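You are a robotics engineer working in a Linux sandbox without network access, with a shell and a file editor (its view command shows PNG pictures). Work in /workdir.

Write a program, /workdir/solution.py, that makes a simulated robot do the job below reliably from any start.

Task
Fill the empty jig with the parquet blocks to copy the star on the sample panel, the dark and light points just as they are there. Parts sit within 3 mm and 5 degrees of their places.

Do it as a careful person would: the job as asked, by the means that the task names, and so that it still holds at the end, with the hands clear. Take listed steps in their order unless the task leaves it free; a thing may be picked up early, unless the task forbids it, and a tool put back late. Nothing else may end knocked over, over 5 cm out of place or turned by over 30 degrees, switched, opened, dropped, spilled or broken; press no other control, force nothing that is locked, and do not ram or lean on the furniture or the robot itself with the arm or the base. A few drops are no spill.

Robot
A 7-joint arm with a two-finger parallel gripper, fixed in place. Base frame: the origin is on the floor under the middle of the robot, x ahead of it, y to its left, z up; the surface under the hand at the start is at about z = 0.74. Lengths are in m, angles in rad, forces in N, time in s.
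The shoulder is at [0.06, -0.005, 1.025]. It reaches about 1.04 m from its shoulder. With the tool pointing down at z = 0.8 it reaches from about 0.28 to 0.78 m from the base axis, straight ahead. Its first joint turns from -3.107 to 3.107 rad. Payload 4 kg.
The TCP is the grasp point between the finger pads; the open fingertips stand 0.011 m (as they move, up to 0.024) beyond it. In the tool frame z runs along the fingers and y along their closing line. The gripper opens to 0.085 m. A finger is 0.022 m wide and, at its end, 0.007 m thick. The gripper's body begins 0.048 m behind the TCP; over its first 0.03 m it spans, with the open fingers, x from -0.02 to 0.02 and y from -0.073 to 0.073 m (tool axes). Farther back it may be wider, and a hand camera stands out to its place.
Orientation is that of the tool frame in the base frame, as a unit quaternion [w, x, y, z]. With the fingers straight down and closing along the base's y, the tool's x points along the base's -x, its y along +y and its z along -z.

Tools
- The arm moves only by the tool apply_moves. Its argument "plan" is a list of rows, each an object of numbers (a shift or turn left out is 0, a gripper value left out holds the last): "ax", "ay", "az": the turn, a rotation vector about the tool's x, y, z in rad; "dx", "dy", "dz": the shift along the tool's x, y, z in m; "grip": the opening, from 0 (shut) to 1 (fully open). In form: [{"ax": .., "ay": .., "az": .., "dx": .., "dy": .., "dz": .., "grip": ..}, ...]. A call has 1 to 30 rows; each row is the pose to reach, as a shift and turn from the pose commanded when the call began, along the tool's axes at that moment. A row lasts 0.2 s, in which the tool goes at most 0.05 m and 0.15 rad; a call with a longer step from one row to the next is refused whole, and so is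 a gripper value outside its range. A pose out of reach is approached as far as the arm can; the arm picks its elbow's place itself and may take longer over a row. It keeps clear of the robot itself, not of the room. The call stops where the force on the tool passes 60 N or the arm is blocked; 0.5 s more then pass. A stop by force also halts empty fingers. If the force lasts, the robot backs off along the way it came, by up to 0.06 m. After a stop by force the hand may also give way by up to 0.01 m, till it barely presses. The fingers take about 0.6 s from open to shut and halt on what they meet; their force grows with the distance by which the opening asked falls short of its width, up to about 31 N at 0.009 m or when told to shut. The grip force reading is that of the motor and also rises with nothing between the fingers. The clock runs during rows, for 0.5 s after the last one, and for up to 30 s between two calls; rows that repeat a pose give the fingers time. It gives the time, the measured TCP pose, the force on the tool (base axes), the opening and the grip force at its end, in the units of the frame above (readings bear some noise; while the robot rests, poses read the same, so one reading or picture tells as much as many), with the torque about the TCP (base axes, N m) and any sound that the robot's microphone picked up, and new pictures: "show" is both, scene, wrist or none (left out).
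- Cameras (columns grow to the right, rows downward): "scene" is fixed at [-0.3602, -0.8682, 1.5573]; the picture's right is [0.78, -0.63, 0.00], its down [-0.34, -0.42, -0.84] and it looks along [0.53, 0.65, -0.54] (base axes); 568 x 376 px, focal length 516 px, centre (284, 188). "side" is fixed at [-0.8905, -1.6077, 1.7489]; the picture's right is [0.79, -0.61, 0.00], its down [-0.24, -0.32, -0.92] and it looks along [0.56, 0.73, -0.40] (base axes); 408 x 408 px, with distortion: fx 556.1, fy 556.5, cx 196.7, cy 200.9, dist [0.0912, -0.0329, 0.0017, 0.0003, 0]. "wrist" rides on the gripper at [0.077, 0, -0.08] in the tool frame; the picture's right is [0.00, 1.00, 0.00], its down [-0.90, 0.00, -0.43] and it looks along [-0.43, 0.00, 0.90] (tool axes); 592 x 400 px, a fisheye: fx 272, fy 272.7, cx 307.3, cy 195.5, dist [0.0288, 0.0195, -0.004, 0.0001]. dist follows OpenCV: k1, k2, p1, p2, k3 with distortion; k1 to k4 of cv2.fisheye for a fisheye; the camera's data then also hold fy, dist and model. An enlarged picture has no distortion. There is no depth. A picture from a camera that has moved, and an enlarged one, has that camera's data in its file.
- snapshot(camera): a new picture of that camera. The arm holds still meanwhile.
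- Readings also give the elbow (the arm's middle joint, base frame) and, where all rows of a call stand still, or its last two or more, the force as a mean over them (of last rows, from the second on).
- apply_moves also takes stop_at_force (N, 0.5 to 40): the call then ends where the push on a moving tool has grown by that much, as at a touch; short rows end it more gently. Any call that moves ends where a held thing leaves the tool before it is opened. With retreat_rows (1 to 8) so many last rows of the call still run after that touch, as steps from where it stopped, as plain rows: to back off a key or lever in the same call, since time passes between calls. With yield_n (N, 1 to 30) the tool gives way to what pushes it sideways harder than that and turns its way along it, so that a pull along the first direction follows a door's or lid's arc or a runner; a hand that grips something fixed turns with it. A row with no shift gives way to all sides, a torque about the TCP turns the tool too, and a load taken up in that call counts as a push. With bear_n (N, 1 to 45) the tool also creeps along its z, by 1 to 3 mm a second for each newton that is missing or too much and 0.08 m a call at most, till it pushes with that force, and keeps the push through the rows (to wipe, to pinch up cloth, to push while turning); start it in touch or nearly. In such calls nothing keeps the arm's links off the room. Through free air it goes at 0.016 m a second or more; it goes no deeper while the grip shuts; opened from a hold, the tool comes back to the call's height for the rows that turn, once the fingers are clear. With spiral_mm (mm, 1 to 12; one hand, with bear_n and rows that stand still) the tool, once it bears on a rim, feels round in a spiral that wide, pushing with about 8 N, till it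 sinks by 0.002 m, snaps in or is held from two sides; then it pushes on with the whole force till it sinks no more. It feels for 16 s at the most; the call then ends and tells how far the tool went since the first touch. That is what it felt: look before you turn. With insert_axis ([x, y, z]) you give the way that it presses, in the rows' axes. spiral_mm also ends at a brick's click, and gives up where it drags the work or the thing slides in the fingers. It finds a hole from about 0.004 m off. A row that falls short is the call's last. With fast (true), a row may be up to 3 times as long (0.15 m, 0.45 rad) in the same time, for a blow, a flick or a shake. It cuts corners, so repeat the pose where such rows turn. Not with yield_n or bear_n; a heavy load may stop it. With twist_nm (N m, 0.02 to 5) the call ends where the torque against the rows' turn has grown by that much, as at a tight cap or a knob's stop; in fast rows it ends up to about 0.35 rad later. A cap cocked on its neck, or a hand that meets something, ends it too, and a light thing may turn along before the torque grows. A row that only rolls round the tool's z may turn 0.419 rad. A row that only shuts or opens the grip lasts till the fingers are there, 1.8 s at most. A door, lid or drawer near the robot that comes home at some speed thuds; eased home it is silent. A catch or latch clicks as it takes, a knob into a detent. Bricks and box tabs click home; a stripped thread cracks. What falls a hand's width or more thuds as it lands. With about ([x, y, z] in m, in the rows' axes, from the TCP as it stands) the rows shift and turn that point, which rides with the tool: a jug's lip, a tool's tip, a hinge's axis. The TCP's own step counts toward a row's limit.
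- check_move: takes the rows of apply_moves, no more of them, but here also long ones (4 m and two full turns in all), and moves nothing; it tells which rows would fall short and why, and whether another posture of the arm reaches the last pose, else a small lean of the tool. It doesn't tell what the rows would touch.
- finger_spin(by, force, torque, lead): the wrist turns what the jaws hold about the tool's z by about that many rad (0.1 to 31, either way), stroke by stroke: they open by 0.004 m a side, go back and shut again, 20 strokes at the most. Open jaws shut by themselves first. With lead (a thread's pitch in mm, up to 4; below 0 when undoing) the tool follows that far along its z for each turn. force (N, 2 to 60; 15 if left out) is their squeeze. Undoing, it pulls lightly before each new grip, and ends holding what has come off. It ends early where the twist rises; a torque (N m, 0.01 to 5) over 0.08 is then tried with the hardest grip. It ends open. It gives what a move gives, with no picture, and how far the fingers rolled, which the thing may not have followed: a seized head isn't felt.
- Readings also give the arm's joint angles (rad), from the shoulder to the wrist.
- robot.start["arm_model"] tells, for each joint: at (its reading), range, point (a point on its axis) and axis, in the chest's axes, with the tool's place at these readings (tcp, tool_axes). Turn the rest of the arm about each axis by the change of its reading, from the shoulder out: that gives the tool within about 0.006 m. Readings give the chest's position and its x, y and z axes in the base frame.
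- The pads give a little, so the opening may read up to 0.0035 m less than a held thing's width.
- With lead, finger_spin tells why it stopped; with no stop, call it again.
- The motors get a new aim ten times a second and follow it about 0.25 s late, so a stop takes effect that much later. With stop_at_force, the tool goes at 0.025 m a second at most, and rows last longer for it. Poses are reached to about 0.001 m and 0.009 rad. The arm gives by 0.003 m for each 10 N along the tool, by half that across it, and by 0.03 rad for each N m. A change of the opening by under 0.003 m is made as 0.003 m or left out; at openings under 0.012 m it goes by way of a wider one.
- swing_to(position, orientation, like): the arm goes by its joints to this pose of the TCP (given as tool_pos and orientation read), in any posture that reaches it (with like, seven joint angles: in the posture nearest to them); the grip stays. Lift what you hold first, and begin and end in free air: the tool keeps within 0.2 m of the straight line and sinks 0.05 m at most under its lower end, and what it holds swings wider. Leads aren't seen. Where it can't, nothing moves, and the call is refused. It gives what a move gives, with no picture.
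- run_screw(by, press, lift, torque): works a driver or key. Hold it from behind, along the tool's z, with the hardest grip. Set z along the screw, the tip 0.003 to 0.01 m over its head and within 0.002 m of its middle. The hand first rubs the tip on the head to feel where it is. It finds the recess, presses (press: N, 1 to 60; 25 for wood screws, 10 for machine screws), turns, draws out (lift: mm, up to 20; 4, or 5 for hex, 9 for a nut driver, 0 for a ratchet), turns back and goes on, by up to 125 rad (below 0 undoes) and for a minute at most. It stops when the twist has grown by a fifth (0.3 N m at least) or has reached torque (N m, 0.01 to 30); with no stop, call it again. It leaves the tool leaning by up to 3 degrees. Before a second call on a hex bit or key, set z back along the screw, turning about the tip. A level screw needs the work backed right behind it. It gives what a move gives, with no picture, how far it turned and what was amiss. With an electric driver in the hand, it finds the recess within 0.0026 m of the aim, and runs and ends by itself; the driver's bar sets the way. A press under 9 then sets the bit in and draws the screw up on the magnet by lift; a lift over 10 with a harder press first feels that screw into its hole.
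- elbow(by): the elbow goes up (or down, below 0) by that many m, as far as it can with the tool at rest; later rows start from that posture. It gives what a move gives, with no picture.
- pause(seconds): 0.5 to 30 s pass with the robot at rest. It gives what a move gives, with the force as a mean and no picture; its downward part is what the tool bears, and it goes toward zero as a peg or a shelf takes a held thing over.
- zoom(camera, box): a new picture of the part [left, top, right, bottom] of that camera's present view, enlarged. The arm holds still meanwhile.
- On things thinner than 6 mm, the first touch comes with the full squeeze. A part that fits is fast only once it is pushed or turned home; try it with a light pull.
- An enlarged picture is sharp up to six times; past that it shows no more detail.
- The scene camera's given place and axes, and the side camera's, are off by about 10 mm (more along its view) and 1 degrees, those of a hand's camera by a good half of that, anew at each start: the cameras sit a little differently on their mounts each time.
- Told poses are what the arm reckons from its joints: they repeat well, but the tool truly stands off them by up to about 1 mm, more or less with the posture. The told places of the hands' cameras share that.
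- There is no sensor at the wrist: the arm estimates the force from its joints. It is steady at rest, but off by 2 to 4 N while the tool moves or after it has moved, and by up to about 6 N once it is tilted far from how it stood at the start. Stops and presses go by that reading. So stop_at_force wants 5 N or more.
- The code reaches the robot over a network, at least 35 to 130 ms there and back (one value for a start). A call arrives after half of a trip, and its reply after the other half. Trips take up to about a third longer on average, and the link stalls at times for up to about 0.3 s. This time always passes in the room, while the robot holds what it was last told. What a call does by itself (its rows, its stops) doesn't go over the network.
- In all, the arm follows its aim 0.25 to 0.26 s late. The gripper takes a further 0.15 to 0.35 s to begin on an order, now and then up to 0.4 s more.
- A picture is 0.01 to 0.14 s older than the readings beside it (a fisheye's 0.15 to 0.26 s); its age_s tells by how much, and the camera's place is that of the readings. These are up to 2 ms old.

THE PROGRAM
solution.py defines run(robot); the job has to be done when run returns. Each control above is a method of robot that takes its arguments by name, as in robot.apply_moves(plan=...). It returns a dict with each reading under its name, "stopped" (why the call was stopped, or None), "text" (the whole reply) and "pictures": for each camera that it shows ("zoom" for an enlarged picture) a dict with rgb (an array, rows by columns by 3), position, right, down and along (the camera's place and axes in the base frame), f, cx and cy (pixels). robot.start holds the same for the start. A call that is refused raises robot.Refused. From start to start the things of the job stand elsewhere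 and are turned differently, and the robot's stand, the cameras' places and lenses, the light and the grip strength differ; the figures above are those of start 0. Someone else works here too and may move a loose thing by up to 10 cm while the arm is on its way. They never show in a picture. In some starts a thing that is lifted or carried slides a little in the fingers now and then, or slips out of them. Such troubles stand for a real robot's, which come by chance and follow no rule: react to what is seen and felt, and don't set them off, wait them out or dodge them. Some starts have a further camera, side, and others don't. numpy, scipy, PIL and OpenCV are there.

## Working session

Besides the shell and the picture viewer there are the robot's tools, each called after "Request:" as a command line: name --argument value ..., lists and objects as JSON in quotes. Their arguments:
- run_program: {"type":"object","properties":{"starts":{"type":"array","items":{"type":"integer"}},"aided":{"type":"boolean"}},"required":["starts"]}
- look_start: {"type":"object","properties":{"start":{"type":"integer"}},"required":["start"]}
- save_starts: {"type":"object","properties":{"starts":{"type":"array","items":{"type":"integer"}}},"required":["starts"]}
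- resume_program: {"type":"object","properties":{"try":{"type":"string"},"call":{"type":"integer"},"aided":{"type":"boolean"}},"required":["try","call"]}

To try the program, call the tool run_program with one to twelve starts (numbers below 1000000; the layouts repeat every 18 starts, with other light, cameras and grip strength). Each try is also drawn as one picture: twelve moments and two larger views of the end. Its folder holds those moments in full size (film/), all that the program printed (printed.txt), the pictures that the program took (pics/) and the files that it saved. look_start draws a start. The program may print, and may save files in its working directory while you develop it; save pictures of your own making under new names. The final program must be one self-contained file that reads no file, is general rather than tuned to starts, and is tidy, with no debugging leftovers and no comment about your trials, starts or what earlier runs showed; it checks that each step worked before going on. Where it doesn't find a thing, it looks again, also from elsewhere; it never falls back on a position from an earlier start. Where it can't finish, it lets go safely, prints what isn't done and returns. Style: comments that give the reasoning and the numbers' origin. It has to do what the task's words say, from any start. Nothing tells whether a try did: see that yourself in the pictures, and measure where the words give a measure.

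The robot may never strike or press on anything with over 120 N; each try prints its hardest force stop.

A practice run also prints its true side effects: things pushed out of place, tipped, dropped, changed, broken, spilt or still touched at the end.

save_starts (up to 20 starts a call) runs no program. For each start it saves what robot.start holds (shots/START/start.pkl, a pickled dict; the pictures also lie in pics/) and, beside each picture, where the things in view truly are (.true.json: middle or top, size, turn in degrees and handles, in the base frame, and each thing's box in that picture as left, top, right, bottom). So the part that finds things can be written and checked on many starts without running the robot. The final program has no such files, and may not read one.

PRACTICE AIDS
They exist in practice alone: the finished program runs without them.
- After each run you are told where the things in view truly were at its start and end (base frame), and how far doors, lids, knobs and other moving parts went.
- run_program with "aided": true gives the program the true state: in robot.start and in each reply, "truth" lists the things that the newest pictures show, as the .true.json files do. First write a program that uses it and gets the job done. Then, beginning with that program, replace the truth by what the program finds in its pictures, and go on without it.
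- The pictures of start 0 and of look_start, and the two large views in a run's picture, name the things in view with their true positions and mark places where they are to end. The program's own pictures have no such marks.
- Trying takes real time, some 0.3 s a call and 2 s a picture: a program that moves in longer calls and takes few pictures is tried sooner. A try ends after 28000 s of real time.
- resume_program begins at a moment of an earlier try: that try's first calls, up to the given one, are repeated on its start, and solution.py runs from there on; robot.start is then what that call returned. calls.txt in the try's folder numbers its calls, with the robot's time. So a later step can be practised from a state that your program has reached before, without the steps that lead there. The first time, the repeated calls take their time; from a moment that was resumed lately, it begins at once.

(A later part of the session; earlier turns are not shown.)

Request:
run_program --starts '[7,8,11,13]'

```text
start 7: the program ran to its end; ended at 1172 s after 887 calls; force stops 0; side effects: none; picture: runs/019_start7/film.png
truly, at the start (base frame, m): walnut diamond middle [0.123, 0.549, 0.751], turned -8.0 degrees; maple diamond middle [0.479, 0.32, 0.751], turned 148.0 degrees; walnut diamond middle [0.393, 0.198, 0.751], turned -24.0 degrees; maple diamond middle [0.153, 0.714, 0.751], turned -59.0 degrees; walnut diamond middle [0.153, 0.832, 0.751], turned 121.0 degrees; maple diamond middle [0.535, 0.217, 0.751], turned -41.0 degrees; walnut diamond middle [0.467, 0.13, 0.751], turned -127.0 degrees; maple diamond middle [0.034, 0.663, 0.751], turned 90.0 degrees; oak triangle middle [-0.05, 0.583, 0.751], turned 11.0 degrees; oak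 triangle middle [0.272, 0.305, 0.751], turned -107.0 degrees; oak triangle middle [0.189, 0.391, 0.751], turned 159.0 degrees; oak triangle middle [0.599, 0.479, 0.751], turned 128.0 degrees; oak square middle [0.282, 0.657, 0.751], turned -147.0 degrees; oak square middle [0.543, 0.388, 0.751], turned 57.0 degrees; oak square middle [0.245, 0.805, 0.751], turned 98.0 degrees; oak square middle [0.629, 0.344, 0.751], turned -35.0 degrees
truly, at the end (base frame, m): walnut diamond middle [0.276, 0.495, 0.763], turned -112.0 degrees; maple diamond middle [0.339, 0.432, 0.763], turned 22.0 degrees; walnut diamond middle [0.302, 0.432, 0.763], turned 158.0 degrees; maple diamond middle [0.276, 0.458, 0.763], turned -67.0 degrees; walnut diamond middle [0.34, 0.52, 0.763], turned -23.0 degrees; maple diamond middle [0.365, 0.494, 0.763], turned -67.0 degrees; walnut diamond middle [0.365, 0.456, 0.763], turned 67.0 degrees; maple diamond middle [0.302, 0.521, 0.763], turned -158.0 degrees; oak triangle middle [0.371, 0.526, 0.763], turned 45.0 degrees; oak triangle middle [0.27, 0.426, 0.763], turned -135.0 degrees; oak triangle middle [0.27, 0.526, 0.763], turned 135.0 degrees; oak triangle middle [0.37, 0.425, 0.763], turned -45.0 degrees; oak square middle [0.32, 0.566, 0.763], turned -45.0 degrees; oak square middle [0.409, 0.476, 0.763], turned -45.0 degrees; oak square middle [0.231, 0.476, 0.763], turned -135.0 degrees; oak square middle [0.32, 0.387, 0.763], turned -135.0 degrees
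Setback: a triangle block slipped out of the fingers.
Setback: a triangle block slipped out of the fingers.
Setback: a triangle block slipped out of the fingers.
Setback: a dark block slipped out of the fingers.
Setback: a dark block slipped out of the fingers.
Setback: the fingers did not get hold of the dark block.
Setback: a dark block slipped out of the fingers.
Setback: a dark block slipped out of the fingers.
Setback: a light block slipped out of the fingers.
Done: all sixteen blocks lie in their places.
laid 16 calls 887 pics 287 secs 1482

start 8: the program ran to its end; ended at 920 s after 766 calls; force stops 0; side effects: none; picture: runs/019_start8/film.png
truly, at the start (base frame, m): walnut diamond middle [0.248, 0.623, 0.751], turned -177.0 degrees; maple diamond middle [0.237, 0.076, 0.751], turned -13.0 degrees; walnut diamond middle [0.538, -0.088, 0.751], turned -8.0 degrees; maple diamond middle [0.251, 0.37, 0.751], turned -178.0 degrees; walnut diamond middle [0.278, 0.51, 0.751], turned 148.0 degrees; maple diamond middle [0.251, -0.085, 0.751], turned 150.0 degrees; walnut diamond middle [0.453, -0.097, 0.751], turned -10.0 degrees; maple diamond middle [0.542, 0.456, 0.751], turned 29.0 degrees; oak triangle middle [0.364, 0.44, 0.751], turned -171.0 degrees; oak triangle middle [0.446, 0.009, 0.751], turned -61.0 degrees; oak triangle middle [0.447, 0.496, 0.751], turned 8.0 degrees; oak triangle middle [0.334, 0.057, 0.751], turned 103.0 degrees; oak square middle [0.626, 0.454, 0.751], turned 7.0 degrees; oak square middle [0.522, 0.102, 0.751], turned 104.0 degrees; oak square middle [0.674, 0.554, 0.751], turned -179.0 degrees; oak square middle [0.645, 0.018, 0.751], turned -180.0 degrees
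truly, at the end (base frame, m): walnut diamond middle [0.458, 0.278, 0.763], turned -68.0 degrees; maple diamond middle [0.395, 0.216, 0.763], turned -22.0 degrees; walnut diamond middle [0.369, 0.242, 0.763], turned 112.0 degrees; maple diamond middle [0.431, 0.305, 0.763], turned 159.0 degrees; walnut diamond middle [0.395, 0.303, 0.763], turned -157.0 degrees; maple diamond middle [0.367, 0.279, 0.763], turned -113.0 degrees; walnut diamond middle [0.431, 0.216, 0.763], turned -157.0 degrees; maple diamond middle [0.458, 0.241, 0.763], turned -113.0 degrees; oak triangle middle [0.413, 0.189, 0.763], turned -90.0 degrees; oak triangle middle [0.342, 0.259, 0.763], turned 180.0 degrees; oak triangle middle [0.484, 0.26, 0.763], turned 0.0 degrees; oak triangle middle [0.412, 0.331, 0.763], turned 90.0 degrees; oak square middle [0.476, 0.323, 0.763], turned 180.0 degrees; oak square middle [0.476, 0.196, 0.763], turned 90.0 degrees; oak square middle [0.35, 0.323, 0.763], turned -90.0 degrees; oak square middle [0.35, 0.197, 0.763], turned -90.0 degrees
Setback: a triangle block slipped out of the fingers.
Setback: a triangle block slipped out of the fingers.
Setback: a triangle block slipped out of the fingers.
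Setback: a light block slipped out of the fingers.
Setback: a light block slipped out of the fingers.
Setback: a light block slipped out of the fingers.
Done: all sixteen blocks lie in their places.
laid 16 calls 766 pics 246 secs 1182

start 11: the program ran to its end; ended at 2003 s after 1050 calls; force stops 0; side effects: none; picture: runs/019_start11/film.png
truly, at the start (base frame, m): walnut diamond middle [0.245, 0.542, 0.751], turned -47.0 degrees; maple diamond middle [0.336, 0.183, 0.751], turned 112.0 degrees; walnut diamond middle [0.586, 0.105, 0.751], turned 145.0 degrees; maple diamond middle [0.43, 0.087, 0.751], turned -111.0 degrees; walnut diamond middle [0.296, 0.429, 0.751], turned 123.0 degrees; maple diamond middle [0.644, 0.202, 0.751], turned 71.0 degrees; walnut diamond middle [0.757, 0.175, 0.751], turned 131.0 degrees; maple diamond middle [0.152, 0.319, 0.751], turned 69.0 degrees; oak triangle middle [0.354, 0.37, 0.751], turned 165.0 degrees; oak triangle middle [0.703, 0.11, 0.751], turned -136.0 degrees; oak triangle middle [0.124, 0.44, 0.751], turned 79.0 degrees; oak triangle middle [0.626, -0.011, 0.751], turned -127.0 degrees; oak square middle [0.399, 0.491, 0.751], turned 0.0 degrees; oak square middle [0.522, 0.016, 0.751], turned -50.0 degrees; oak square middle [0.293, 0.281, 0.751], turned 77.0 degrees; oak square middle [0.724, 0.268, 0.751], turned -123.0 degrees
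truly, at the end (base frame, m): walnut diamond middle [0.245, 0.542, 0.751], turned -47.0 degrees; maple diamond middle [0.664, 0.324, 0.751], turned -12.0 degrees; walnut diamond middle [0.586, 0.105, 0.751], turned 145.0 degrees; maple diamond middle [0.507, 0.245, 0.763], turned -121.0 degrees; walnut diamond middle [0.296, 0.429, 0.751], turned 123.0 degrees; maple diamond middle [0.506, 0.285, 0.763], turned 108.0 degrees; walnut diamond middle [0.757, 0.175, 0.751], turned 131.0 degrees; maple diamond middle [0.152, 0.319, 0.751], turned 69.0 degrees; oak triangle middle [0.51, 0.316, 0.763], turned 45.0 degrees; oak triangle middle [0.507, 0.208, 0.763], turned -45.0 degrees; oak triangle middle [0.411, 0.314, 0.763], turned 135.0 degrees; oak triangle middle [0.41, 0.215, 0.763], turned -135.0 degrees; oak square middle [0.462, 0.353, 0.763], turned 135.0 degrees; oak square middle [0.458, 0.178, 0.763], turned 45.0 degrees; oak square middle [0.372, 0.264, 0.763], turned 45.0 degrees; oak square middle [0.551, 0.264, 0.763], turned -45.0 degrees
Setback: a triangle block slipped out of the fingers.
Setback: a triangle block slipped out of the fingers.
Setback: a triangle block slipped out of the fingers.
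Setback: a light block slipped out of the fingers.
Setback: a light block slipped out of the fingers.
Setback: a light block slipped out of the fingers.
Setback: a light block slipped out of the fingers.
Setback: a light block slipped out of the fingers.
Setback: a move was stopped: stopped in row 3: the held thing left the tool; the commanded pose is now the measured one.
Setback: a light block slipped out of the fingers.
Setback: a light block slipped out of the fingers.
Setback: a light block slipped out of the fingers.
Setback: a light block slipped out of the fingers.
Setback: a light block slipped out of the fingers.
Setback: a light block slipped out of the fingers.
Setback: a move was stopped: stopped in row 1: the held thing left the tool; the commanded pose is now the measured one.
Setback: the fingers did not get hold of the light block.
Setback: a light block slipped out of the fingers.
Setback: a light block slipped out of the fingers.
Setback: the fingers did not get hold of the light block.
Setback: the fingers did not get hold of the light block.
Setback: the fingers did not get hold of the light block.
Setback: the fingers did not get hold of the light block.
Setback: the fingers did not get hold of the light block.
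Setback: a light block slipped out of the fingers.
Setback: a light block slipped out of the fingers.
Setback: a light block slipped out of the fingers.
Setback: the fingers did not get hold of the light block.
Setback: a light block slipped out of the fingers.
Setback: a light block slipped out of the fingers.
Setback: a light block slipped out of the fingers.
Setback: the fingers did not get hold of the light block.
Setback: the fingers did not get hold of the light block.
Giving up: the fingers did not get hold of the light block.
Not done: a dark block is not laid; a dark block is not laid; a dark block is not laid; a dark block is not laid; a light block is not laid; a light block is not laid; a light block is not laid.
laid 9 calls 1050 pics 308 secs 2572

start 13: the program ran to its end; ended at 1027 s after 826 calls; force stops 0; side effects: none; picture: runs/019_start13/film.png
truly, at the start (base frame, m): walnut diamond middle [0.174, 0.55, 0.751], turned -41.0 degrees; maple diamond middle [0.482, 0.053, 0.751], turned 8.0 degrees; walnut diamond middle [0.353, 0.182, 0.751], turned 103.0 degrees; maple diamond middle [0.061, 0.53, 0.751], turned 135.0 degrees; walnut diamond middle [0.113, 0.414, 0.751], turned 19.0 degrees; maple diamond middle [0.502, 0.195, 0.751], turned 117.0 degrees; walnut diamond middle [0.566, 0.124, 0.751], turned 167.0 degrees; maple diamond middle [-0.004, 0.704, 0.751], turned 70.0 degrees; oak triangle middle [0.138, 0.806, 0.751], turned 0.0 degrees; oak triangle middle [0.509, 0.309, 0.751], turned -51.0 degrees; oak triangle middle [0.118, 0.668, 0.751], turned 37.0 degrees; oak triangle middle [0.627, 0.416, 0.751], turned 65.0 degrees; oak square middle [0.255, 0.637, 0.751], turned 26.0 degrees; oak square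 middle [0.249, 0.254, 0.751], turned 57.0 degrees; oak square middle [0.19, 0.722, 0.751], turned 175.0 degrees; oak square middle [0.338, 0.293, 0.751], turned 95.0 degrees
truly, at the end (base frame, m): 
Setback: a triangle block slipped out of the fingers.
Setback: a triangle block slipped out of the fingers.
Setback: a triangle block slipped out of the fingers.
Setback: a dark block slipped out of the fingers.
Setback: a light block slipped out of the fingers.
Setback: a dark block slipped out of the fingers.
Setback: a dark block slipped out of the fingers.
Setback: a light block slipped out of the fingers.
Done: all sixteen blocks lie in their places.
laid 16 calls 826 pics 283 secs 1311
```

```bash
cd /workdir && ls src dev runs | head -120 && wc -l src/*.py && cat runs/019_start11/trace.txt | cut -c1-220 | head -220
```

```text
dev:
ba0.py
base0.py
build.sh
cal.pkl
cal9.pkl
dims.py
easel0.py
hand0.py
lib.py
lint.py
logm.py
mkjob.py
mont.py
sheet.py
st.py
sub.py
sumlay.py
t_blk.py
t_cal.py
t_cal2.py
t_cal3.py
t_cal4.py
t_col.py
t_col2.py
t_eas.py
t_exp.py
t_grasp.py
t_held.py
t_held2.py
t_held3.py
t_insp.py
t_jig.py
t_mos.py
t_ms.py
t_stray.py
t_trace.py
t_tt.py
truth.py
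truth2.py
v1.py
v2.py
v3.py
v4.py
v5.py
world1.pkl
world10.pkl
world11.pkl
world12.pkl
world13.pkl
world14.pkl
world15.pkl
world16.pkl
world17.pkl
world18.pkl
world2.pkl
world20.pkl
world26.pkl
world3.pkl
world4.pkl
world5.pkl
world6.pkl
world7.pkl
world9.pkl
x_drop.py
x_exp1.py
x_exp2.py
x_exp3.py
x_survey.py
x_trace.py
x_tumble.py

runs:
002_start1
003_start0
004_start0
005_start0
006_start20
006_start26
007_start1
007_start10
007_start11
007_start12
007_start13
007_start2
007_start3
007_start4
007_start5
007_start6
007_start7
007_start9
008_start14
008_start15
008_start16
008_start17
008_start18
009_start0
010_start0
011_start1
011_start2
011_start5
011_start9
012_start0
012_start1
012_start2
012_start3
013_start0
013_start1
013_start2
013_start5
014_start22
014_start23
014_start24
014_start25
015_start22
015_start23
015_start27
015_start28
016_start0
016_start1
    16 src/00_head.py
   187 src/10_geometry.py
   129 src/20_parts.py
   165 src/30_view.py
   280 src/40_find.py
   112 src/45_stray.py
   170 src/50_arm.py
   186 src/60_room.py
   726 src/70_job.py
  1971 total
[28|p12] survey < n=16 ddddllllsssstttt jig [461.47 263.76 762.  ] y45.04 t0.00 mount [ 2.27  3.14 -4.17  4.43 -6.53  5.45] easel [255.18  99.97 -22.  ] y0.42 t0.00 ddddllll [0.48 0.43 0.22 0.51]
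[30|p13] look_again < triangle@[ -0.91 149.86] -> 0.7 n=16 
[30|p13] take > triangle@[ -1.41 150.4 ] c0.00 upTrue st[ 0.35  0.37  0.78 -1.83  0.   -0.  ] open52
[31|p13] settle < True miss [ 0.29  0.36 -0.32] F[-0.1  0.9  0. ]
[33|p13] grip < 23.5 35.5
[35|p13] take < w35.5 held [ 0.    0.   13.68] y90.00 t0.00
[38|p13] INJECT triangle [-28.3   26.53  83.71] y-53.75 t63.11
[40|p13] step TROUBLE a triangle block slipped out of the fingers
[40|p13] hunt > 0 ['triangle'] [-31.97  17.43]
[42|p13] grip < 85.0 85.1
[49|p16] find_stray < 0.92 triangle@[-45.84  15.14] z773.9 t1.2
[52|p17] measure_stray < q1.0 triangle@[-45.79  14.61] z774.0 t0.0
[52|p17] adopt < False
[52|p17] hunt < [] n=16
[54|p18] measure_stray < q0.0 None
[54|p18] look_again < triangle@[-45.79  14.61] z774.0 t0.0 -> None n=15 
[54|p18] hunt > 0 ['triangle'] [-45.79  14.61]
[56|p18] grip < 85.0 85.1
[61|p21] find_stray < 0.91 triangle@[ 35.7  -10.15] z773.3 t3.7
[64|p22] measure_stray < q0.79 triangle@[ 36.42 -10.71] z774.0 t0.0
[64|p22] adopt < False
[64|p22] hunt < [] n=16
[66|p23] measure_stray < q0.97 triangle@[ 36.64 -10.14] z774.0 t0.0
[66|p23] look_again < triangle@[ 36.42 -10.71] z774.0 t0.0 -> 0.6 n=16 
[66|p23] take > triangle@[ 36.64 -10.14] z774.0 t0.0 c0.00 upTrue st[ 0.49  0.28  0.79  2.66  0.   -0.  ] open52
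[67|p23] settle < True miss [-0.55  0.42 -0.22] F[-1.1  0.4 -0.3]
[69|p23] grip < 23.5 35.5
[71|p23] take < w35.5 held [ 0.    0.   13.68] y90.00 t0.00
[71|p23] lay > slot 4 triangle
[73|p24] measure_held < True q1.0 [ 0.36  0.22 13.54] y90.06 t0.00 w35.5
[75|p25] measure_jig < q0.87 [ 0.64 -0.21 -0.22  0.59  0.75  0.33]
[76|p25] settle < True miss [0.33 0.09 0.07] F[ 0.2 -0.5 -0.2]
[79|p25] settle < True miss [ 0.74  0.33 -0.23] F[-3.2 -2.1 -0.3]
[82|p25] grip < 44.5 44.5
[83|p25] insert < True aim [0. 0.] F[-0.7  0.4 -0.9]
[83|p25] lay < True [-0.19 -0.26] -0.04
[85|p25] grip < 85.0 85.1
[86|p26] measure_jig < q0.99 [ 0.14 -0.27 -0.07  0.6   0.61  0.09]
[87|p27] inspect < 4:(-0.4,-0.3,-0.0) minq 1.0 err 0.17
[89|p28] look_again < square@[-107.36  131.77] -> 1.1 n=15 
[89|p28] take > square@[-106.36  132.27] c0.00 upTrue st[ 0.29  0.28  0.77  2.91  0.   -0.  ] open67
[90|p28] settle < True miss [0.09 0.51 0.07] F[-0.4  1.8 -0.1]
[92|p28] grip < 39.2 51.7
[94|p28] take < w51.7 held [ 0.    0.   11.37] y90.00 t0.00
[94|p28] lay > slot 1 square
[96|p29] measure_held < True q1.0 [ 0.66  0.44 10.99] y90.12 t0.00 w51.7
[98|p30] measure_jig < q0.96 [ 0.28 -0.58 -0.11  0.33 -0.18 -0.85]
[99|p30] settle < True miss [ 0.01  0.2  -0.11] F[-1.2  0.3  0.6]
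[104|p30] grip < 60.7 60.4
[105|p30] insert < True aim [0. 0.] F[-0.3  0.  -1. ]
[105|p30] lay < True [0.52 0.36] 0.12
[107|p30] grip < 85.0 85.1
[108|p31] measure_jig < q0.97 [ 0.51 -0.47 -0.18  0.52  0.41  0.23]
[109|p32] inspect < 1:(0.3,-0.2,0.2) minq 1.0 err 0.24
[111|p33] look_again < square@[-132.55 -218.61] -> 0.5 n=14 
[111|p33] take > square@[-132.56 -218.1 ] c0.00 upTrue st[ 0.52  0.02  0.77  2.26  0.   -0.  ] open67
[112|p33] settle < True miss [-0.07  0.35  0.37] F[-0.8  1.3 -0.7]
[114|p33] grip < 39.2 51.1
[116|p33] take < w51.1 held [ 0.    0.   11.37] y90.00 t0.00
[116|p33] lay > slot 2 square
[119|p34] measure_held < True q1.0 [ 0.14  0.54 12.27] y89.89 t0.00 w51.1
[121|p35] measure_jig < q0.96 [ 0.03  0.32  0.13  0.26 -0.33 -0.08]
[122|p35] settle < True miss [-0.42  0.09 -0.03] F[-1.3  0.4 -0.8]
[127|p35] grip < 60.1 60.4
[128|p35] insert < True aim [0. 0.] F[-0.1  0.4 -1. ]
[128|p35] lay < True [0.02 0.28] -0.00
[131|p35] grip < 85.0 85.1
[132|p36] measure_jig < q0.99 [ 0.21  0.35 -0.13  0.59  0.32 -0.09]
[133|p37] inspect < 2:(0.3,0.1,0.1) minq 1.0 err 0.29
[135|p38] look_again < square@[116.84 205.62] -> 1.0 n=13 
[135|p38] take > square@[116.13 204.86] c0.00 upTrue st[ 0.4   0.49  0.77 -1.57  0.   -0.  ] open67
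[136|p38] settle < True miss [-0.04  0.39  0.17] F[-1.6  0.1  0.3]
[138|p38] grip < 39.2 51.1
[140|p38] take < w51.1 held [ 0.    0.   11.37] y-90.00 t0.00
[140|p38] lay > slot 0 square
[142|p39] measure_held < True q1.0 [-0.33  0.49 12.04] y-90.08 t0.00 w51.1
[144|p40] measure_jig < q0.86 [-0.1  -0.38 -0.06 -0.11  0.41 -0.34]
[145|p40] settle < True miss [-0.28 -0.41  0.24] F[-0.7  0.2 -1.9]
[150|p40] grip < 60.1 60.4
[151|p40] insert < True aim [0. 0.] F[-0.8  0.3  0. ]
[151|p40] lay < True [ 0.23 -0.23] -0.01
[153|p40] grip < 85.0 85.1
[154|p41] measure_jig < q0.97 [-0.35 -0.29 -0.01  1.23  0.1  -0.37]
[155|p42] inspect < 0:(-0.2,-0.3,0.1) minq 1.0 err 0.29
[157|p43] look_again < triangle@[  62.75 -279.22] -> 0.1 n=12 
[157|p43] take > triangle@[  62.72 -279.31] c0.30 upTrue st[ 0.7   0.11  0.78  2.35  0.   -0.  ] open46
[158|p43] settle < True miss [-0.01  0.01  0.58] F[-0.5  1.   0. ]
[160|p43] grip < 23.5 35.5
[162|p43] take < w35.5 held [ 0.    0.   13.68] y-90.00 t0.00
[164|p43] INJECT triangle [ -66.   -151.71   71.78] y135.68 t71.15
[166|p43] step TROUBLE a triangle block slipped out of the fingers
[166|p43] hunt > 0 ['triangle'] [ -62.32 -142.02]
[168|p43] grip < 85.0 84.7
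[173|p46] hunt < [] n=12
[176|p47] measure_jig < q0.99 [ 0.08  0.25 -0.19  0.83 -0.11 -0.59]
[180|p51] inspect < 0:(-0.5,-0.3,-0.1) 1:(0.4,-0.3,0.0) 2:(0.6,1.1,0.3) 4:(-0.6,-0.3,0.0) minq 1.0 err 0.21
[182|p52] look_again < triangle@[ -40.65 -155.07] -> 0.7 n=12 
[182|p52] take > triangle@[ -40.03 -154.7 ] c0.30 upTrue st[ 0.54  0.13  0.78 -1.33  0.   -0.  ] open46
[184|p52] settle < True miss [ 0.22  0.49 -0.92] F[ 0.1 -0.8 -0.3]
[186|p52] grip < 23.5 35.5
[188|p52] take < w35.5 held [ 0.    0.   13.68] y90.00 t0.00
[189|p52] INJECT triangle [-41.09  13.84  77.05] y-141.24 t67.42
[191|p52] step TROUBLE a triangle block slipped out of the fingers
[191|p52] hunt > 0 ['triangle'] [-36.75   4.97]
[194|p52] grip < 85.0 85.1
[200|p55] find_stray < 0.77 triangle@[ 57.49 -46.32] z766.1 t89.6
[203|p56] measure_stray < q0.99 triangle@[ 57.21 -46.24] z767.8 t89.3
[203|p56] adopt < False
[203|p56] hunt < [] n=12
[205|p57] measure_stray < q1.0 triangle@[ 58.16 -46.67] z769.1 t89.5
[205|p57] look_again < triangle@[ 57.21 -46.24] z767.8 t89.3 -> 1.7 n=12 
[205|p57] take > triangle@[ 58.16 -46.67] z769.1 t89.5 c0.00 upFalse st[0.54 0.26 0.8  0.83 0.01 0.01] open40
[206|p57] settle < True miss [-0.05  0.35  0.19] F[-1.4 -1.9 -0.1]
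[208|p57] grip < 10.0 22.0
[210|p57] take < w22.0 held [  0.   -11.    30.74] y0.00 t90.00
[215|p57] grip < 31.0 31.2
[217|p57] park < dark@[ 44.52 349.58] ['triangle']
[217|p57] hunt > 0 ['triangle'] [  20. -280.]
[219|p57] grip < 85.0 85.1
[224|p60] hunt < [] n=12
[227|p61] measure_jig < q0.99 [ 0.23  0.24 -0.12  0.93  0.04 -0.66]
[231|p65] inspect < 0:(-0.5,-0.2,-0.1) 1:(0.3,-0.2,-0.1) 2:(0.5,1.1,0.3) 4:(-0.4,-0.2,0.1) minq 1.0 err 0.26
[233|p66] look_again < triangle@[  12.44 -286.54] -> 1.1 n=12 
[233|p66] take > triangle@[  11.45 -286.14] c0.00 upTrue st[ 0.67  0.07  0.78 -2.51  0.   -0.  ] open52
[234|p66] settle < True miss [ 0.37 -0.06  0.78] F[-1.  -0.1 -0.8]
[236|p66] grip < 23.5 35.5
[238|p66] take < w35.5 held [ 0.    0.   13.68] y-90.00 t0.00
[238|p66] lay > slot 7 triangle
[240|p67] measure_held < True q1.0 [ 0.26  0.65 13.09] y-89.76 t0.00 w35.5
[242|p68] measure_jig < q0.99 [0.35 0.15 0.03 1.46 0.83 0.86]
[243|p68] settle < True miss [-0.03  0.2   0.22] F[-1.3  0.  -0.3]
[245|p68] settle < True miss [ 0.66 -0.45 -0.39] F[-0.8  1.7 -0.5]
[248|p68] grip < 44.5 44.5
[249|p68] insert < True aim [0. 0.] F[-0.9 -0.5 -1.2]
[249|p68] lay < True [0.22 0.22] -0.05
[251|p68] grip < 85.0 85.1
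[252|p69] measure_jig < q0.99 [ 0.25  0.33 -0.07  0.77 -0.15 -0.  ]
[253|p70] inspect < 7:(0.9,0.2,0.1) minq 0.93 err 0.35
[255|p71] look_again < triangle@[ -77.28 -310.14] -> 0.8 n=11 
[255|p71] take > triangle@[ -77.87 -310.62] c0.00 upTrue st[ 0.63 -0.01  0.78 -0.65  0.   -0.  ] open52
[256|p71] settle < True miss [-0.26  0.39 -0.22] F[-1.7  0.1 -1.1]
[258|p71] grip < 23.5 35.5
[260|p71] take < w35.5 held [ 0.    0.   13.68] y90.00 t0.00
[260|p71] lay > slot 6 triangle
[262|p72] measure_held < True q0.97 [-0.4   0.06 14.61] y89.82 t0.00 w35.5
[264|p73] measure_jig < q0.96 [-0.16  0.21 -0.09  1.05 -0.01 -1.34]
[265|p73] settle < True miss [-0.18  0.36  0.41] F[-0.6  0.8 -0.3]
[269|p73] settle < True miss [-0.67 -0.42 -0.29] F[2.  1.1 0.5]
[272|p73] grip < 44.5 44.5
[273|p73] insert < True aim [0. 0.] F[-1.  -0.7 -1. ]
[273|p73] lay < True [0.03 0.63] -0.07
[275|p73] grip < 85.0 85.1
[276|p74] measure_jig < q0.99 [-0.35  0.17 -0.21  1.05 -0.28 -0.26]
[277|p75] inspect < 6:(0.3,1.2,-0.0) minq 1.0 err 0.43
[279|p76] look_again < square@[ 188.33 -182.58] -> 0.3 n=10 
[279|p76] take > square@[ 188.1  -182.84] c0.15 upFalse st[ 0.72  0.27  0.77 -0.57 -0.08 -0.13] open67
[280|p76] settle < True miss [ 0.42 -0.62 -0.16] F[-0.8  1.1  0.1]
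[282|p76] grip < 39.2 51.7
[284|p76] take < w51.7 held [ 0.46  0.   11.34] y-90.00 t8.59
[289|p76] grip < 60.7 60.4
[290|p76] park < square@[  20. -300.] []
[292|p76] grip < 67.2 67.6
[293|p77] look_again < square@[  20. -300.] -> 0.5 n=10 
[293|p77] take > square@[  20.23 -300.42] c0.00 upTrue st[ 0.69  0.07  0.77 -0.57  0.   -0.  ] open67
[294|p77] settle < True miss [-0.07 -0.23 -0.13] F[-0.5 -0.7  1. ]
[296|p77] grip < 39.2 51.7
[298|p77] take < w51.7 held [ 0.    0.   11.37] y-90.00 t0.00
[298|p77] lay > slot 3 square
[300|p78] measure_held < True q1.0 [ 0.51  0.46 11.9 ] y-90.31 t0.00 w51.7
[302|p79] measure_jig < q0.96 [-0.12 -0.35  0.06  0.27  0.39 -0.47]
[303|p79] settle < True miss [-0.48  0.12 -0.08] F[-0.1 -1.  -0.9]
[308|p79] grip < 60.7 60.4
[309|p79] insert < True aim [0. 0.] F[-1.1 -0.1 -1.8]
[309|p79] lay < True [ 0.07 -0.12] -0.04
[311|p79] grip < 85.0 85.1
[312|p80] measure_jig < q0.98 [-0.29 -0.31 -0.14  0.97  0.33  0.18]
[313|p81] inspect < 3:(-0.2,0.4,0.1) minq 1.0 err 0.43
[315|p82] look_again < triangle@[-114.71  362.13] -> 0.7 n=9 
[315|p82] take > triangle@[-114.02  362.12] c0.15 upFalse st[ 0.13  0.44  0.78 -0.2   0.03  0.15] open52
[317|p82] settle < True miss [ 0.39 -0.07  0.03] F[-0.6 -0.7  0.3]
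[319|p82] grip < 23.5 35.5
[321|p82] take < w35.5 held [-0.46  0.   13.65] y-90.00 t8.59
[326|p82] grip < 44.5 44.5
[327|p82] park < triangle@[-100.  300.] []
[329|p82] grip < 51.8 51.7
[330|p83] look_again < triangle@[-100.  300.] -> 0.8 n=9 
[330|p83] take > triangle@[-100.69  299.55] c0.00 upTrue st[ 0.18  0.4   0.78 -0.2   0.   -0.  ] open52
[331|p83] settle < True miss [ 0.59 -0.37 -0.02] F[-0.2  0.5 -0.7]
[333|p83] grip < 23.5 35.5
[335|p83] take < w35.5 held [ 0.    0.   13.68] y-90.00 t0.00
[335|p83] lay > slot 5 triangle
[337|p84] measure_held < True q0.93 [-0.39  0.72 14.14] y-89.47 t1.82 w35.5
[339|p85] measure_jig < q1.0 [-0.4  -0.52  0.21 -0.21  0.17 -0.95]
[340|p85] settle < True miss [ 0.03 -0.55  0.21] F[-1.3  0.2  0.3]
[342|p85] settle < True miss [-0.68  0.53 -0.09] F[ 1.4 -0.5 -1.4]
[345|p85] grip < 44.5 44.8
[346|p85] insert < True aim [0. 0.] F[-0.5 -0.3 -0.9]
[346|p85] lay < True [ 0.04 -0.39] 0.02
[348|p85] grip < 85.0 84.7
[349|p86] measure_jig < q0.97 [-0.27 -0.32 -0.15  0.71  0.38  0.05]
[350|p87] inspect < 5:(-0.4,-0.4,-0.0) minq 1.0 err 0.43
[352|p88] look_again < light@[-145.08   31.35] -> 0.5 n=8 
[352|p88] take > light@[-145.55   31.49] c0.00 upTrue st[ 0.34  0.18  0.78  0.78  0.   -0.  ] open52
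[353|p88] settle < True miss [ 0.1   0.01 -0.28] F[-1.4  0.6  0. ]
[355|p88] grip < 24.0 35.9
[357|p88] take < w35.9 held [ 0.    0.   15.12] y22.50 t0.00
[358|p88] INJECT light [113.25  13.45  92.03] y8.13 t52.66
[360|p88] step TROUBLE a light block slipped out of the fingers
[360|p88] hunt > 0 ['light'] [117.68   5.88]
[362|p88] grip < 85.0 84.7
[370|p91] hunt < [] n=8
[372|p92] measure_jig < q0.98 [ 0.49  0.5   0.18  0.32 -0.17  0.11]
[380|p100] inspect < 0:(-0.8,-0.7,-0.1) 1:(0.1,-0.8,-0.0) 2:(0.2,0.7,0.3) 3:(-1.2,0.0,-0.1) 4:(-1.4,-0.7,-0.3) 5:(-0.9,-0.8,-0.0) 6:(0.1,1.0,0.0) 7:(0.6,0.1,0.1) minq 0.8 err 0.42
[383|p101] look_again < light@[  85.53 -172.52] -> 1.5 n=8 
[383|p101] take > light@[  85.23 -174.03] c0.00 upTrue st[ 0.64  0.2   0.78 -0.72  0.   -0.  ] open52
[384|p101] settle < True miss [0.41 0.57 0.32] F[-0.3 -0.1 -1.2]
[386|p101] grip < 24.0 35.9
[388|p101] take < w35.9 held [ 0.    0.   15.12] y157.50 t0.00
[388|p101] lay > slot 15 light
[390|p102] measure_held < True q1.0 [ 0.12  0.37 14.54] y157.75 t0.00 w35.9
```

```bash
cd /workdir && sed -n 221,520p runs/019_start11/trace.txt | cut -c1-200 | grep -v "grip < 85" | head -190
```

```text
[392|p103] measure_jig < q0.9 [ 0.04 -0.24 -0.13 -0.05  0.62  0.82]
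[395|p103] settle < True miss [0.11 0.07 0.69] F[-0.7  1.  -0.3]
[397|p104] measure_held < True q1.0 [ 0.16  0.37 14.61] y157.75 t0.00 w35.9
[399|p104] grip < 44.9 45.2
[400|p104] insert < True aim [-1.02 -0.09] F[ 0.3  1.2 -1.9]
[400|p104] lay < True [-1.08 -0.34] -1.14
[403|p105] measure_jig < q0.99 [-0.26  0.46 -0.23  0.78 -0.21 -0.2 ]
[404|p106] inspect < 15:(-1.4,1.3,-2.4) minq 1.0 err 0.48
[404|p106] correct > slot 15 err 0.48 proud False to [-1.02 -0.09]
[404|p106] drag > [ 43.54 -17.3   12.  ] by [ 0.46 -1.87  0.  ] tw 0.042
[412|p107] measure_jig < q1.0 [-0.21  0.23 -0.06  0.72 -0.29 -0.19]
[421|p116] inspect < 0:(-0.2,-0.6,-0.1) 1:(0.3,-0.7,0.1) 2:(0.6,0.8,0.1) 3:(-0.5,0.1,-0.1) 4:(-0.6,-0.1,-0.2) 5:(-0.4,-0.7,-0.0) 6:(0.4,1.0,-0.0) 7:(1.1,0.0,-0.0) 15:(-1.7,1.0,-2.4) minq 1.0 err 0.48
[421|p116] correct > slot 15 err 0.48 proud False to [-0.33 -0.06]
[421|p116] drag > [ 43.16 -17.63  12.  ] by [ 1.82 -1.32  0.  ] tw 0.041
[429|p117] measure_jig < q0.99 [-0.28  0.2  -0.3   0.57 -0.23 -0.07]
[438|p126] inspect < 0:(-0.2,-0.5,-0.1) 1:(0.3,-0.6,0.1) 2:(0.6,0.9,0.2) 3:(-0.5,0.1,-0.1) 4:(-0.6,-0.1,-0.2) 5:(-0.4,-0.7,-0.0) 6:(0.4,1.1,-0.0) 7:(1.1,0.0,-0.0) 15:(-0.3,0.2,-1.2) minq 0.93 err 0.44
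[440|p127] look_again < light@[-146.85 -102.35] -> 0.7 n=7 
[440|p127] take > light@[-147.26 -102.87] c0.00 upTrue st[ 0.43  0.09  0.78 -0.76  0.   -0.  ] open52
[441|p127] settle < True miss [-0.14  0.18  0.02] F[-2.4 -0.7  0. ]
[443|p127] grip < 24.0 35.9
[445|p127] take < w35.9 held [ 0.    0.   15.12] y157.50 t0.00
[446|p127] INJECT light [ -8.81 -43.03  88.08] y112.66 t53.39
[448|p127] step TROUBLE a light block slipped out of the fingers
[448|p127] hunt > 0 ['light'] [ -1.69 -37.65]
[456|p130] find_stray < 0.90 light@[ -6.96 -41.83] z766.6 t51.9
[458|p131] measure_stray < q0.95 light@[ -6.77 -41.74] z766.1 t51.9
[458|p131] adopt < False
[458|p131] hunt < [] n=7
[460|p132] measure_stray < q0.95 light@[ -7.13 -41.82] z766.2 t52.0
[460|p132] look_again < light@[ -6.77 -41.74] z766.1 t51.9 -> 0.4 n=7 
[460|p132] adopt < False
[460|p132] rake > light@[ -7.13 -41.82] z766.2 t52.0
[460|p132] drag > [ 18.26 -49.69  31.69] by [-4.01 -4.46  0.  ] tw 0.000
[465|p132] hunt > 0 ['light'] [ -2.63 -34.42]
[472|p135] find_stray < 0.89 light@[ -0.91 -24.96] z776.1 t2.1
[474|p136] measure_stray < q1.0 light@[ -1.06 -24.77] z774.0 t0.0
[474|p136] adopt < False
[474|p136] hunt < [] n=7
[476|p137] measure_stray < q0.83 light@[ -1.54 -24.9 ] z774.9 t2.1
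[476|p137] look_again < light@[ -1.06 -24.77] z774.0 t0.0 -> 1.0 n=7 
[476|p137] take > light@[ -1.54 -24.9 ] z774.9 t2.1 c1.46 upFalse st[ 0.44  0.25  0.79 -0.09 -0.03  0.02] open25
[477|p137] grip < 25.4 26.0
[478|p137] settle < True miss [-0.09 -0.17  0.14] F[-2.4 -0.4 -0.3]
[480|p137] grip < 2.0 13.7
[482|p137] STOPPED stopped in row 2: the held thing left the tool; the commanded pose is now t at [436.6 249.1 840.7] F [-1.1, 1.4, -1.6] w 0.0
[482|p137] step TROUBLE a light block slipped out of the fingers
[482|p137] hunt > 0 ['light'] [ -1.91 -24.98]
[489|p140] find_stray < 0.89 light@[  0.97 -29.67] z776.6 t4.9
[491|p141] measure_stray < q0.78 light@[  0.57 -28.38] z778.7 t3.7
[491|p141] adopt < False
[491|p141] hunt < [] n=7
[493|p142] measure_stray < q0.85 light@[  0.25 -29.  ] z775.6 t0.5
[493|p142] look_again < light@[  0.57 -28.38] z778.7 t3.7 -> 3.1 n=7 
[493|p142] take > light@[  0.25 -29.  ] z775.6 t0.5 c1.15 upFalse st[0.44 0.25 0.79 3.02 0.   0.01] open31
[494|p142] settle < True miss [ 0.12 -0.64  0.58] F[-0.6  0.7  0.1]
[496|p142] grip < 2.0 13.1
[498|p142] STOPPED stopped in row 2: the held thing left the tool; the commanded pose is now t at [440.9 248.6 841. ] F [-2.0, -0.2, -0.8] w 0.0011
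[498|p142] step TROUBLE a light block slipped out of the fingers
[498|p142] hunt > 0 ['light'] [  0.23 -28.92]
[505|p145] find_stray < 0.87 light@[  9.27 -37.11] z775.8 t5.1
[507|p146] measure_stray < q0.79 light@[  8.71 -37.6 ] z775.7 t3.3
[507|p146] adopt < False
[507|p146] hunt < [] n=7
[509|p147] measure_stray < q0.85 light@[  9.  -37.3] z775.1 t0.5
[509|p147] look_again < light@[  8.71 -37.6 ] z775.7 t3.3 -> 0.7 n=7 
[509|p147] take > light@[  9.  -37.3] z775.1 t0.5 c1.87 upFalse st[ 0.45  0.25  0.79  0.19 -0.   -0.01] open46
[510|p147] settle < True miss [0.19 0.44 0.65] F[-2.1  1.4 -0.1]
[512|p147] grip < 2.0 13.1
[514|p147] step TROUBLE a light block slipped out of the fingers
[514|p147] hunt > 0 ['light'] [  8.95 -37.38]
[515|p147] STOPPED stopped in row 3: the held thing left the tool; the commanded pose is now t at [463.2 252.7 889.5] F [-1.7, 1.2, -0.7] w 0.0021
[515|p147] step TROUBLE a move was stopped: stopped in row 3: the held thing left the tool; the commanded pose is now the measured one
[515|p147] hunt > 1 ['light'] [  8.95 -37.38]
[528|p152] hunt < ['light'] n=6
[528|p152] hunt > 2 ['light'] [  8.95 -37.38]
[535|p155] find_stray < 0.81 light@[ 10.71 -33.01] z775.0 t6.3
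[538|p156] measure_stray < q0.83 light@[ 11.02 -33.18] z776.1 t0.8
[538|p156] adopt < False
[538|p156] hunt < [] n=7
[540|p157] measure_stray < q1.0 light@[ 11.35 -33.24] z774.0 t0.0
[540|p157] look_again < light@[ 11.02 -33.18] z776.1 t0.8 -> 2.1 n=7 
[540|p157] take > light@[ 11.35 -33.24] z774.0 t0.0 c1.51 upFalse st[ 0.45  0.26  0.79  3.14  0.   -0.  ] open38
[541|p157] settle < True miss [-0.64 -0.03  0.18] F[-1.5  0.5  0. ]
[543|p157] grip < 2.0 12.3
[545|p157] STOPPED stopped in row 2: the held thing left the tool; the commanded pose is now t at [453.1 255.1 839.3] F [-1.0, 0.5, -1.7] w 0.0015
[545|p157] step TROUBLE a light block slipped out of the fingers
[545|p157] hunt > 0 ['light'] [ 11.36 -33.23]
[556|p160] find_stray < 0.85 light@[ -3.34 -29.68] z775.3 t8.6
[558|p161] measure_stray < q0.8 light@[ -3.64 -29.83] z776.2 t0.9
[558|p161] adopt < False
[558|p161] hunt < [] n=7
[560|p162] measure_stray < q0.87 light@[ -4.21 -30.04] z775.5 t0.9
[560|p162] look_again < light@[ -3.64 -29.83] z776.2 t0.9 -> 1.0 n=7 
[560|p162] take > light@[ -4.21 -30.04] z775.5 t0.9 c1.52 upFalse st[ 0.44  0.25  0.79  0.01  0.01 -0.01] open38
[561|p162] grip < 37.5 37.6
[562|p162] settle < True miss [ 0.24 -0.12 -0.41] F[-0.9  0.6 -0.9]
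[564|p162] grip < 2.0 12.0
[566|p162] STOPPED stopped in row 3: the held thing left the tool; the commanded pose is now t at [439.5 245.8 840.7] F [-0.5, -0.4, -0.5] w 0.0
[566|p162] step TROUBLE a light block slipped out of the fingers
[566|p162] hunt > 0 ['light'] [ -4.03 -30.04]
[573|p165] find_stray < 0.88 light@[ -1.65 -34.54] z776.6 t6.9
[576|p166] measure_stray < q1.0 light@[ -1.38 -35.02] z774.0 t0.0
[576|p166] adopt < False
[576|p166] hunt < [] n=7
[578|p167] measure_stray < q1.0 light@[ -1.94 -34.67] z774.0 t0.0
[578|p167] look_again < light@[ -1.38 -35.02] z774.0 t0.0 -> 0.7 n=7 
[578|p167] take > light@[ -1.94 -34.67] z774.0 t0.0 c2.21 upFalse st[ 0.44  0.23  0.79  3.35  0.03 -0.15] open21
[579|p167] grip < 21.4 20.7
[580|p167] settle < True miss [ 0.44 -0.35 -0.69] F[-0.4 -0.1  0.2]
[582|p167] grip < 2.0 14.1
[584|p167] STOPPED stopped in row 2: the held thing left the tool; the commanded pose is now t at [442.1 228.8 839.1] F [-1.0, 0.7, -0.9] w 0.0021
[584|p167] step TROUBLE a light block slipped out of the fingers
[584|p167] hunt > 0 ['light'] [ -2.01 -34.61]
[591|p170] find_stray < 0.92 light@[ -4.28 -28.52] z777.5 t5.2
[593|p171] measure_stray < q0.82 light@[ -4.31 -29.43] z776.4 t1.8
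[593|p171] adopt < False
[593|p171] hunt < [] n=7
[595|p172] measure_stray < q1.0 light@[ -4.9  -29.27] z774.0 t0.0
[595|p172] look_again < light@[ -4.31 -29.43] z776.4 t1.8 -> 2.4 n=7 
[595|p172] take > light@[ -4.9  -29.27] z774.0 t0.0 c1.15 upFalse st[ 0.44  0.23  0.79  0.12  0.   -0.  ] open31
[596|p172] settle < True miss [ 0.3  -0.35  0.08] F[-0.9 -0.1  0.2]
[598|p172] grip < 2.0 13.7
[600|p172] STOPPED stopped in row 3: the held thing left the tool; the commanded pose is now t at [438.2 235.2 839.8] F [-1.1, 0.0, -0.9] w 0.0029
[600|p172] step TROUBLE a light block slipped out of the fingers
[600|p172] hunt > 0 ['light'] [ -4.9 -29.3]
[607|p175] find_stray < 0.83 light@[  4.06 -26.02] z775.5 t5.2
[609|p176] measure_stray < q0.72 light@[  3.97 -25.57] z775.5 t2.0
[609|p176] adopt < False
[609|p176] hunt < [] n=7
[611|p177] measure_stray < q1.0 light@[  3.93 -25.2 ] z774.0 t0.0
[611|p177] look_again < light@[  3.97 -25.57] z775.5 t2.0 -> 1.6 n=7 
[611|p177] take > light@[  3.93 -25.2 ] z774.0 t0.0 c1.15 upFalse st[ 0.44  0.25  0.79  3.    0.   -0.  ] open31
[612|p177] settle < True miss [ 0.24 -0.02  0.08] F[-0.4 -0.6  0.4]
[614|p177] grip < 2.0 13.7
[616|p177] STOPPED stopped in row 2: the held thing left the tool; the commanded pose is now t at [441.9 254.6 839.1] F [-0.8, 0.7, -0.8] w 0.0
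[616|p177] step TROUBLE a light block slipped out of the fingers
[616|p177] hunt > 0 ['light'] [  3.87 -25.24]
[623|p180] find_stray < 0.88 light@[  5.55 -34.53] z777.2 t4.5
[625|p181] measure_stray < q1.0 light@[  4.96 -34.56] z774.0 t0.0
[625|p181] adopt < False
[625|p181] hunt < [] n=7
[627|p182] measure_stray < q0.83 light@[  5.26 -35.18] z775.0 t1.8
[627|p182] look_again < light@[  4.96 -34.56] z774.0 t0.0 -> 1.2 n=7 
[627|p182] take > light@[  5.26 -35.18] z775.0 t1.8 c1.66 upFalse st[ 0.45  0.25  0.79  0.07 -0.04  0.16] open38
[629|p182] settle < True miss [-0.36 -0.6  -0.29] F[-1.4  0.  -0.8]
[631|p182] grip < 2.0 12.7
[633|p182] step TROUBLE a light block slipped out of the fingers
[633|p182] hunt > 0 ['light'] [  4.99 -35.34]
[634|p182] STOPPED stopped in row 1: the held thing left the tool; the commanded pose is now t at [455.1 247.6 865.3] F [-1.0, -1.0, -1.0] w 0.0021
[634|p182] step TROUBLE a move was stopped: stopped in row 1: the held thing left the tool; the commanded pose is now the measured one
[634|p182] hunt > 1 ['light'] [  4.99 -35.34]
[647|p187] hunt < ['light'] n=6
[647|p187] hunt > 2 ['light'] [  4.99 -35.34]
[653|p190] find_stray < 0.78 light@[  9.5 -35.6] z775.4 t5.4
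[656|p191] measure_stray < q0.8 light@[  8.96 -35.31] z775.9 t0.2
[656|p191] adopt < False
[656|p191] hunt < [] n=7
[658|p192] measure_stray < q0.89 light@[  8.7 -35.9] z775.0 t0.4
[658|p192] look_again < light@[  8.96 -35.31] z775.9 t0.2 -> 1.2 n=7 
[660|p193] measure_stray < q0.85 light@[  9.35 -35.86] z775.1 t0.2
[660|p193] look_again < light@[  8.7 -35.9] z775.0 t0.4 -> 0.7 n=7 
[660|p193] take > light@[  9.35 -35.86] z775.1 t0.2 c1.81 upFalse st[ 0.46  0.26  0.79 -0.24  0.07  0.29] open38
[661|p193] settle < True miss [-0.27  0.2   0.14] F[-1.3 -1.9 -1.5]
[663|p193] grip < 2.0 1.5
[664|p193] grip < 37.5 38.0
[664|p193] step TROUBLE the fingers did not get hold of the light block
[665|p193] hunt > 0 ['light'] [  9.37 -35.89]
[673|p196] find_stray < 0.83 light@[ 17.32 -47.3 ] z775.4 t1.0
[676|p197] measure_stray < q0.64 light@[ 17.39 -47.56] z776.3 t0.7
[676|p197] adopt < False
[676|p197] hunt < [] n=7
[678|p198] measure_stray < q0.88 light@[ 17.79 -47.61] z774.0 t0.0
[678|p198] look_again < light@[ 17.39 -47.56] z776.3 t0.7 -> 2.3 n=7 
[681|p199] measure_stray < q0.98 light@[ 17.6  -47.84] z774.0 t0.0
[681|p199] look_again < light@[ 17.79 -47.61] z774.0 t0.0 -> 0.3 n=7 
[681|p199] adopt < False
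[681|p199] rake > light@[ 17.6  -47.84] z774.0 t0.0
[681|p199] drag > [ 17.6  -47.84  12.  ] by [-16.05  25.34   0.  ] tw 0.000
[686|p199] hunt > 0 ['light'] [ 17.6  -47.84]
[693|p202] find_stray < 0.83 light@[  3.45 -25.4 ] z775.5 t0.8
[695|p203] measure_stray < q1.0 light@[  2.52 -24.07] z774.0 t0.0
[695|p203] adopt < False
[695|p203] hunt < [] n=7
[697|p204] measure_stray < q0.82 light@[  2.81 -25.18] z775.3 t0.1
[697|p204] look_again < light@[  2.52 -24.07] z774.0 t0.0 -> 1.7 n=7 
[697|p204] take > light@[  2.81 -25.18] z775.3 t0.1 c1.15 upFalse st[ 0.44  0.26  0.79 -0.34  0.   -0.  ] open31
[698|p204] settle < True miss [ 0.14 -0.25  0.41] F[-0.7 -0.1  0.7]
[700|p204] grip < 2.0 14.4
[702|p204] STOPPED stopped in row 3: the held thing left the tool; the commanded pose is now t at [442.6 261.6 840.9] F [-0.9, 0.4, -2.3] w 0.0015
[702|p204] step TROUBLE a light block slipped out of the fingers
```

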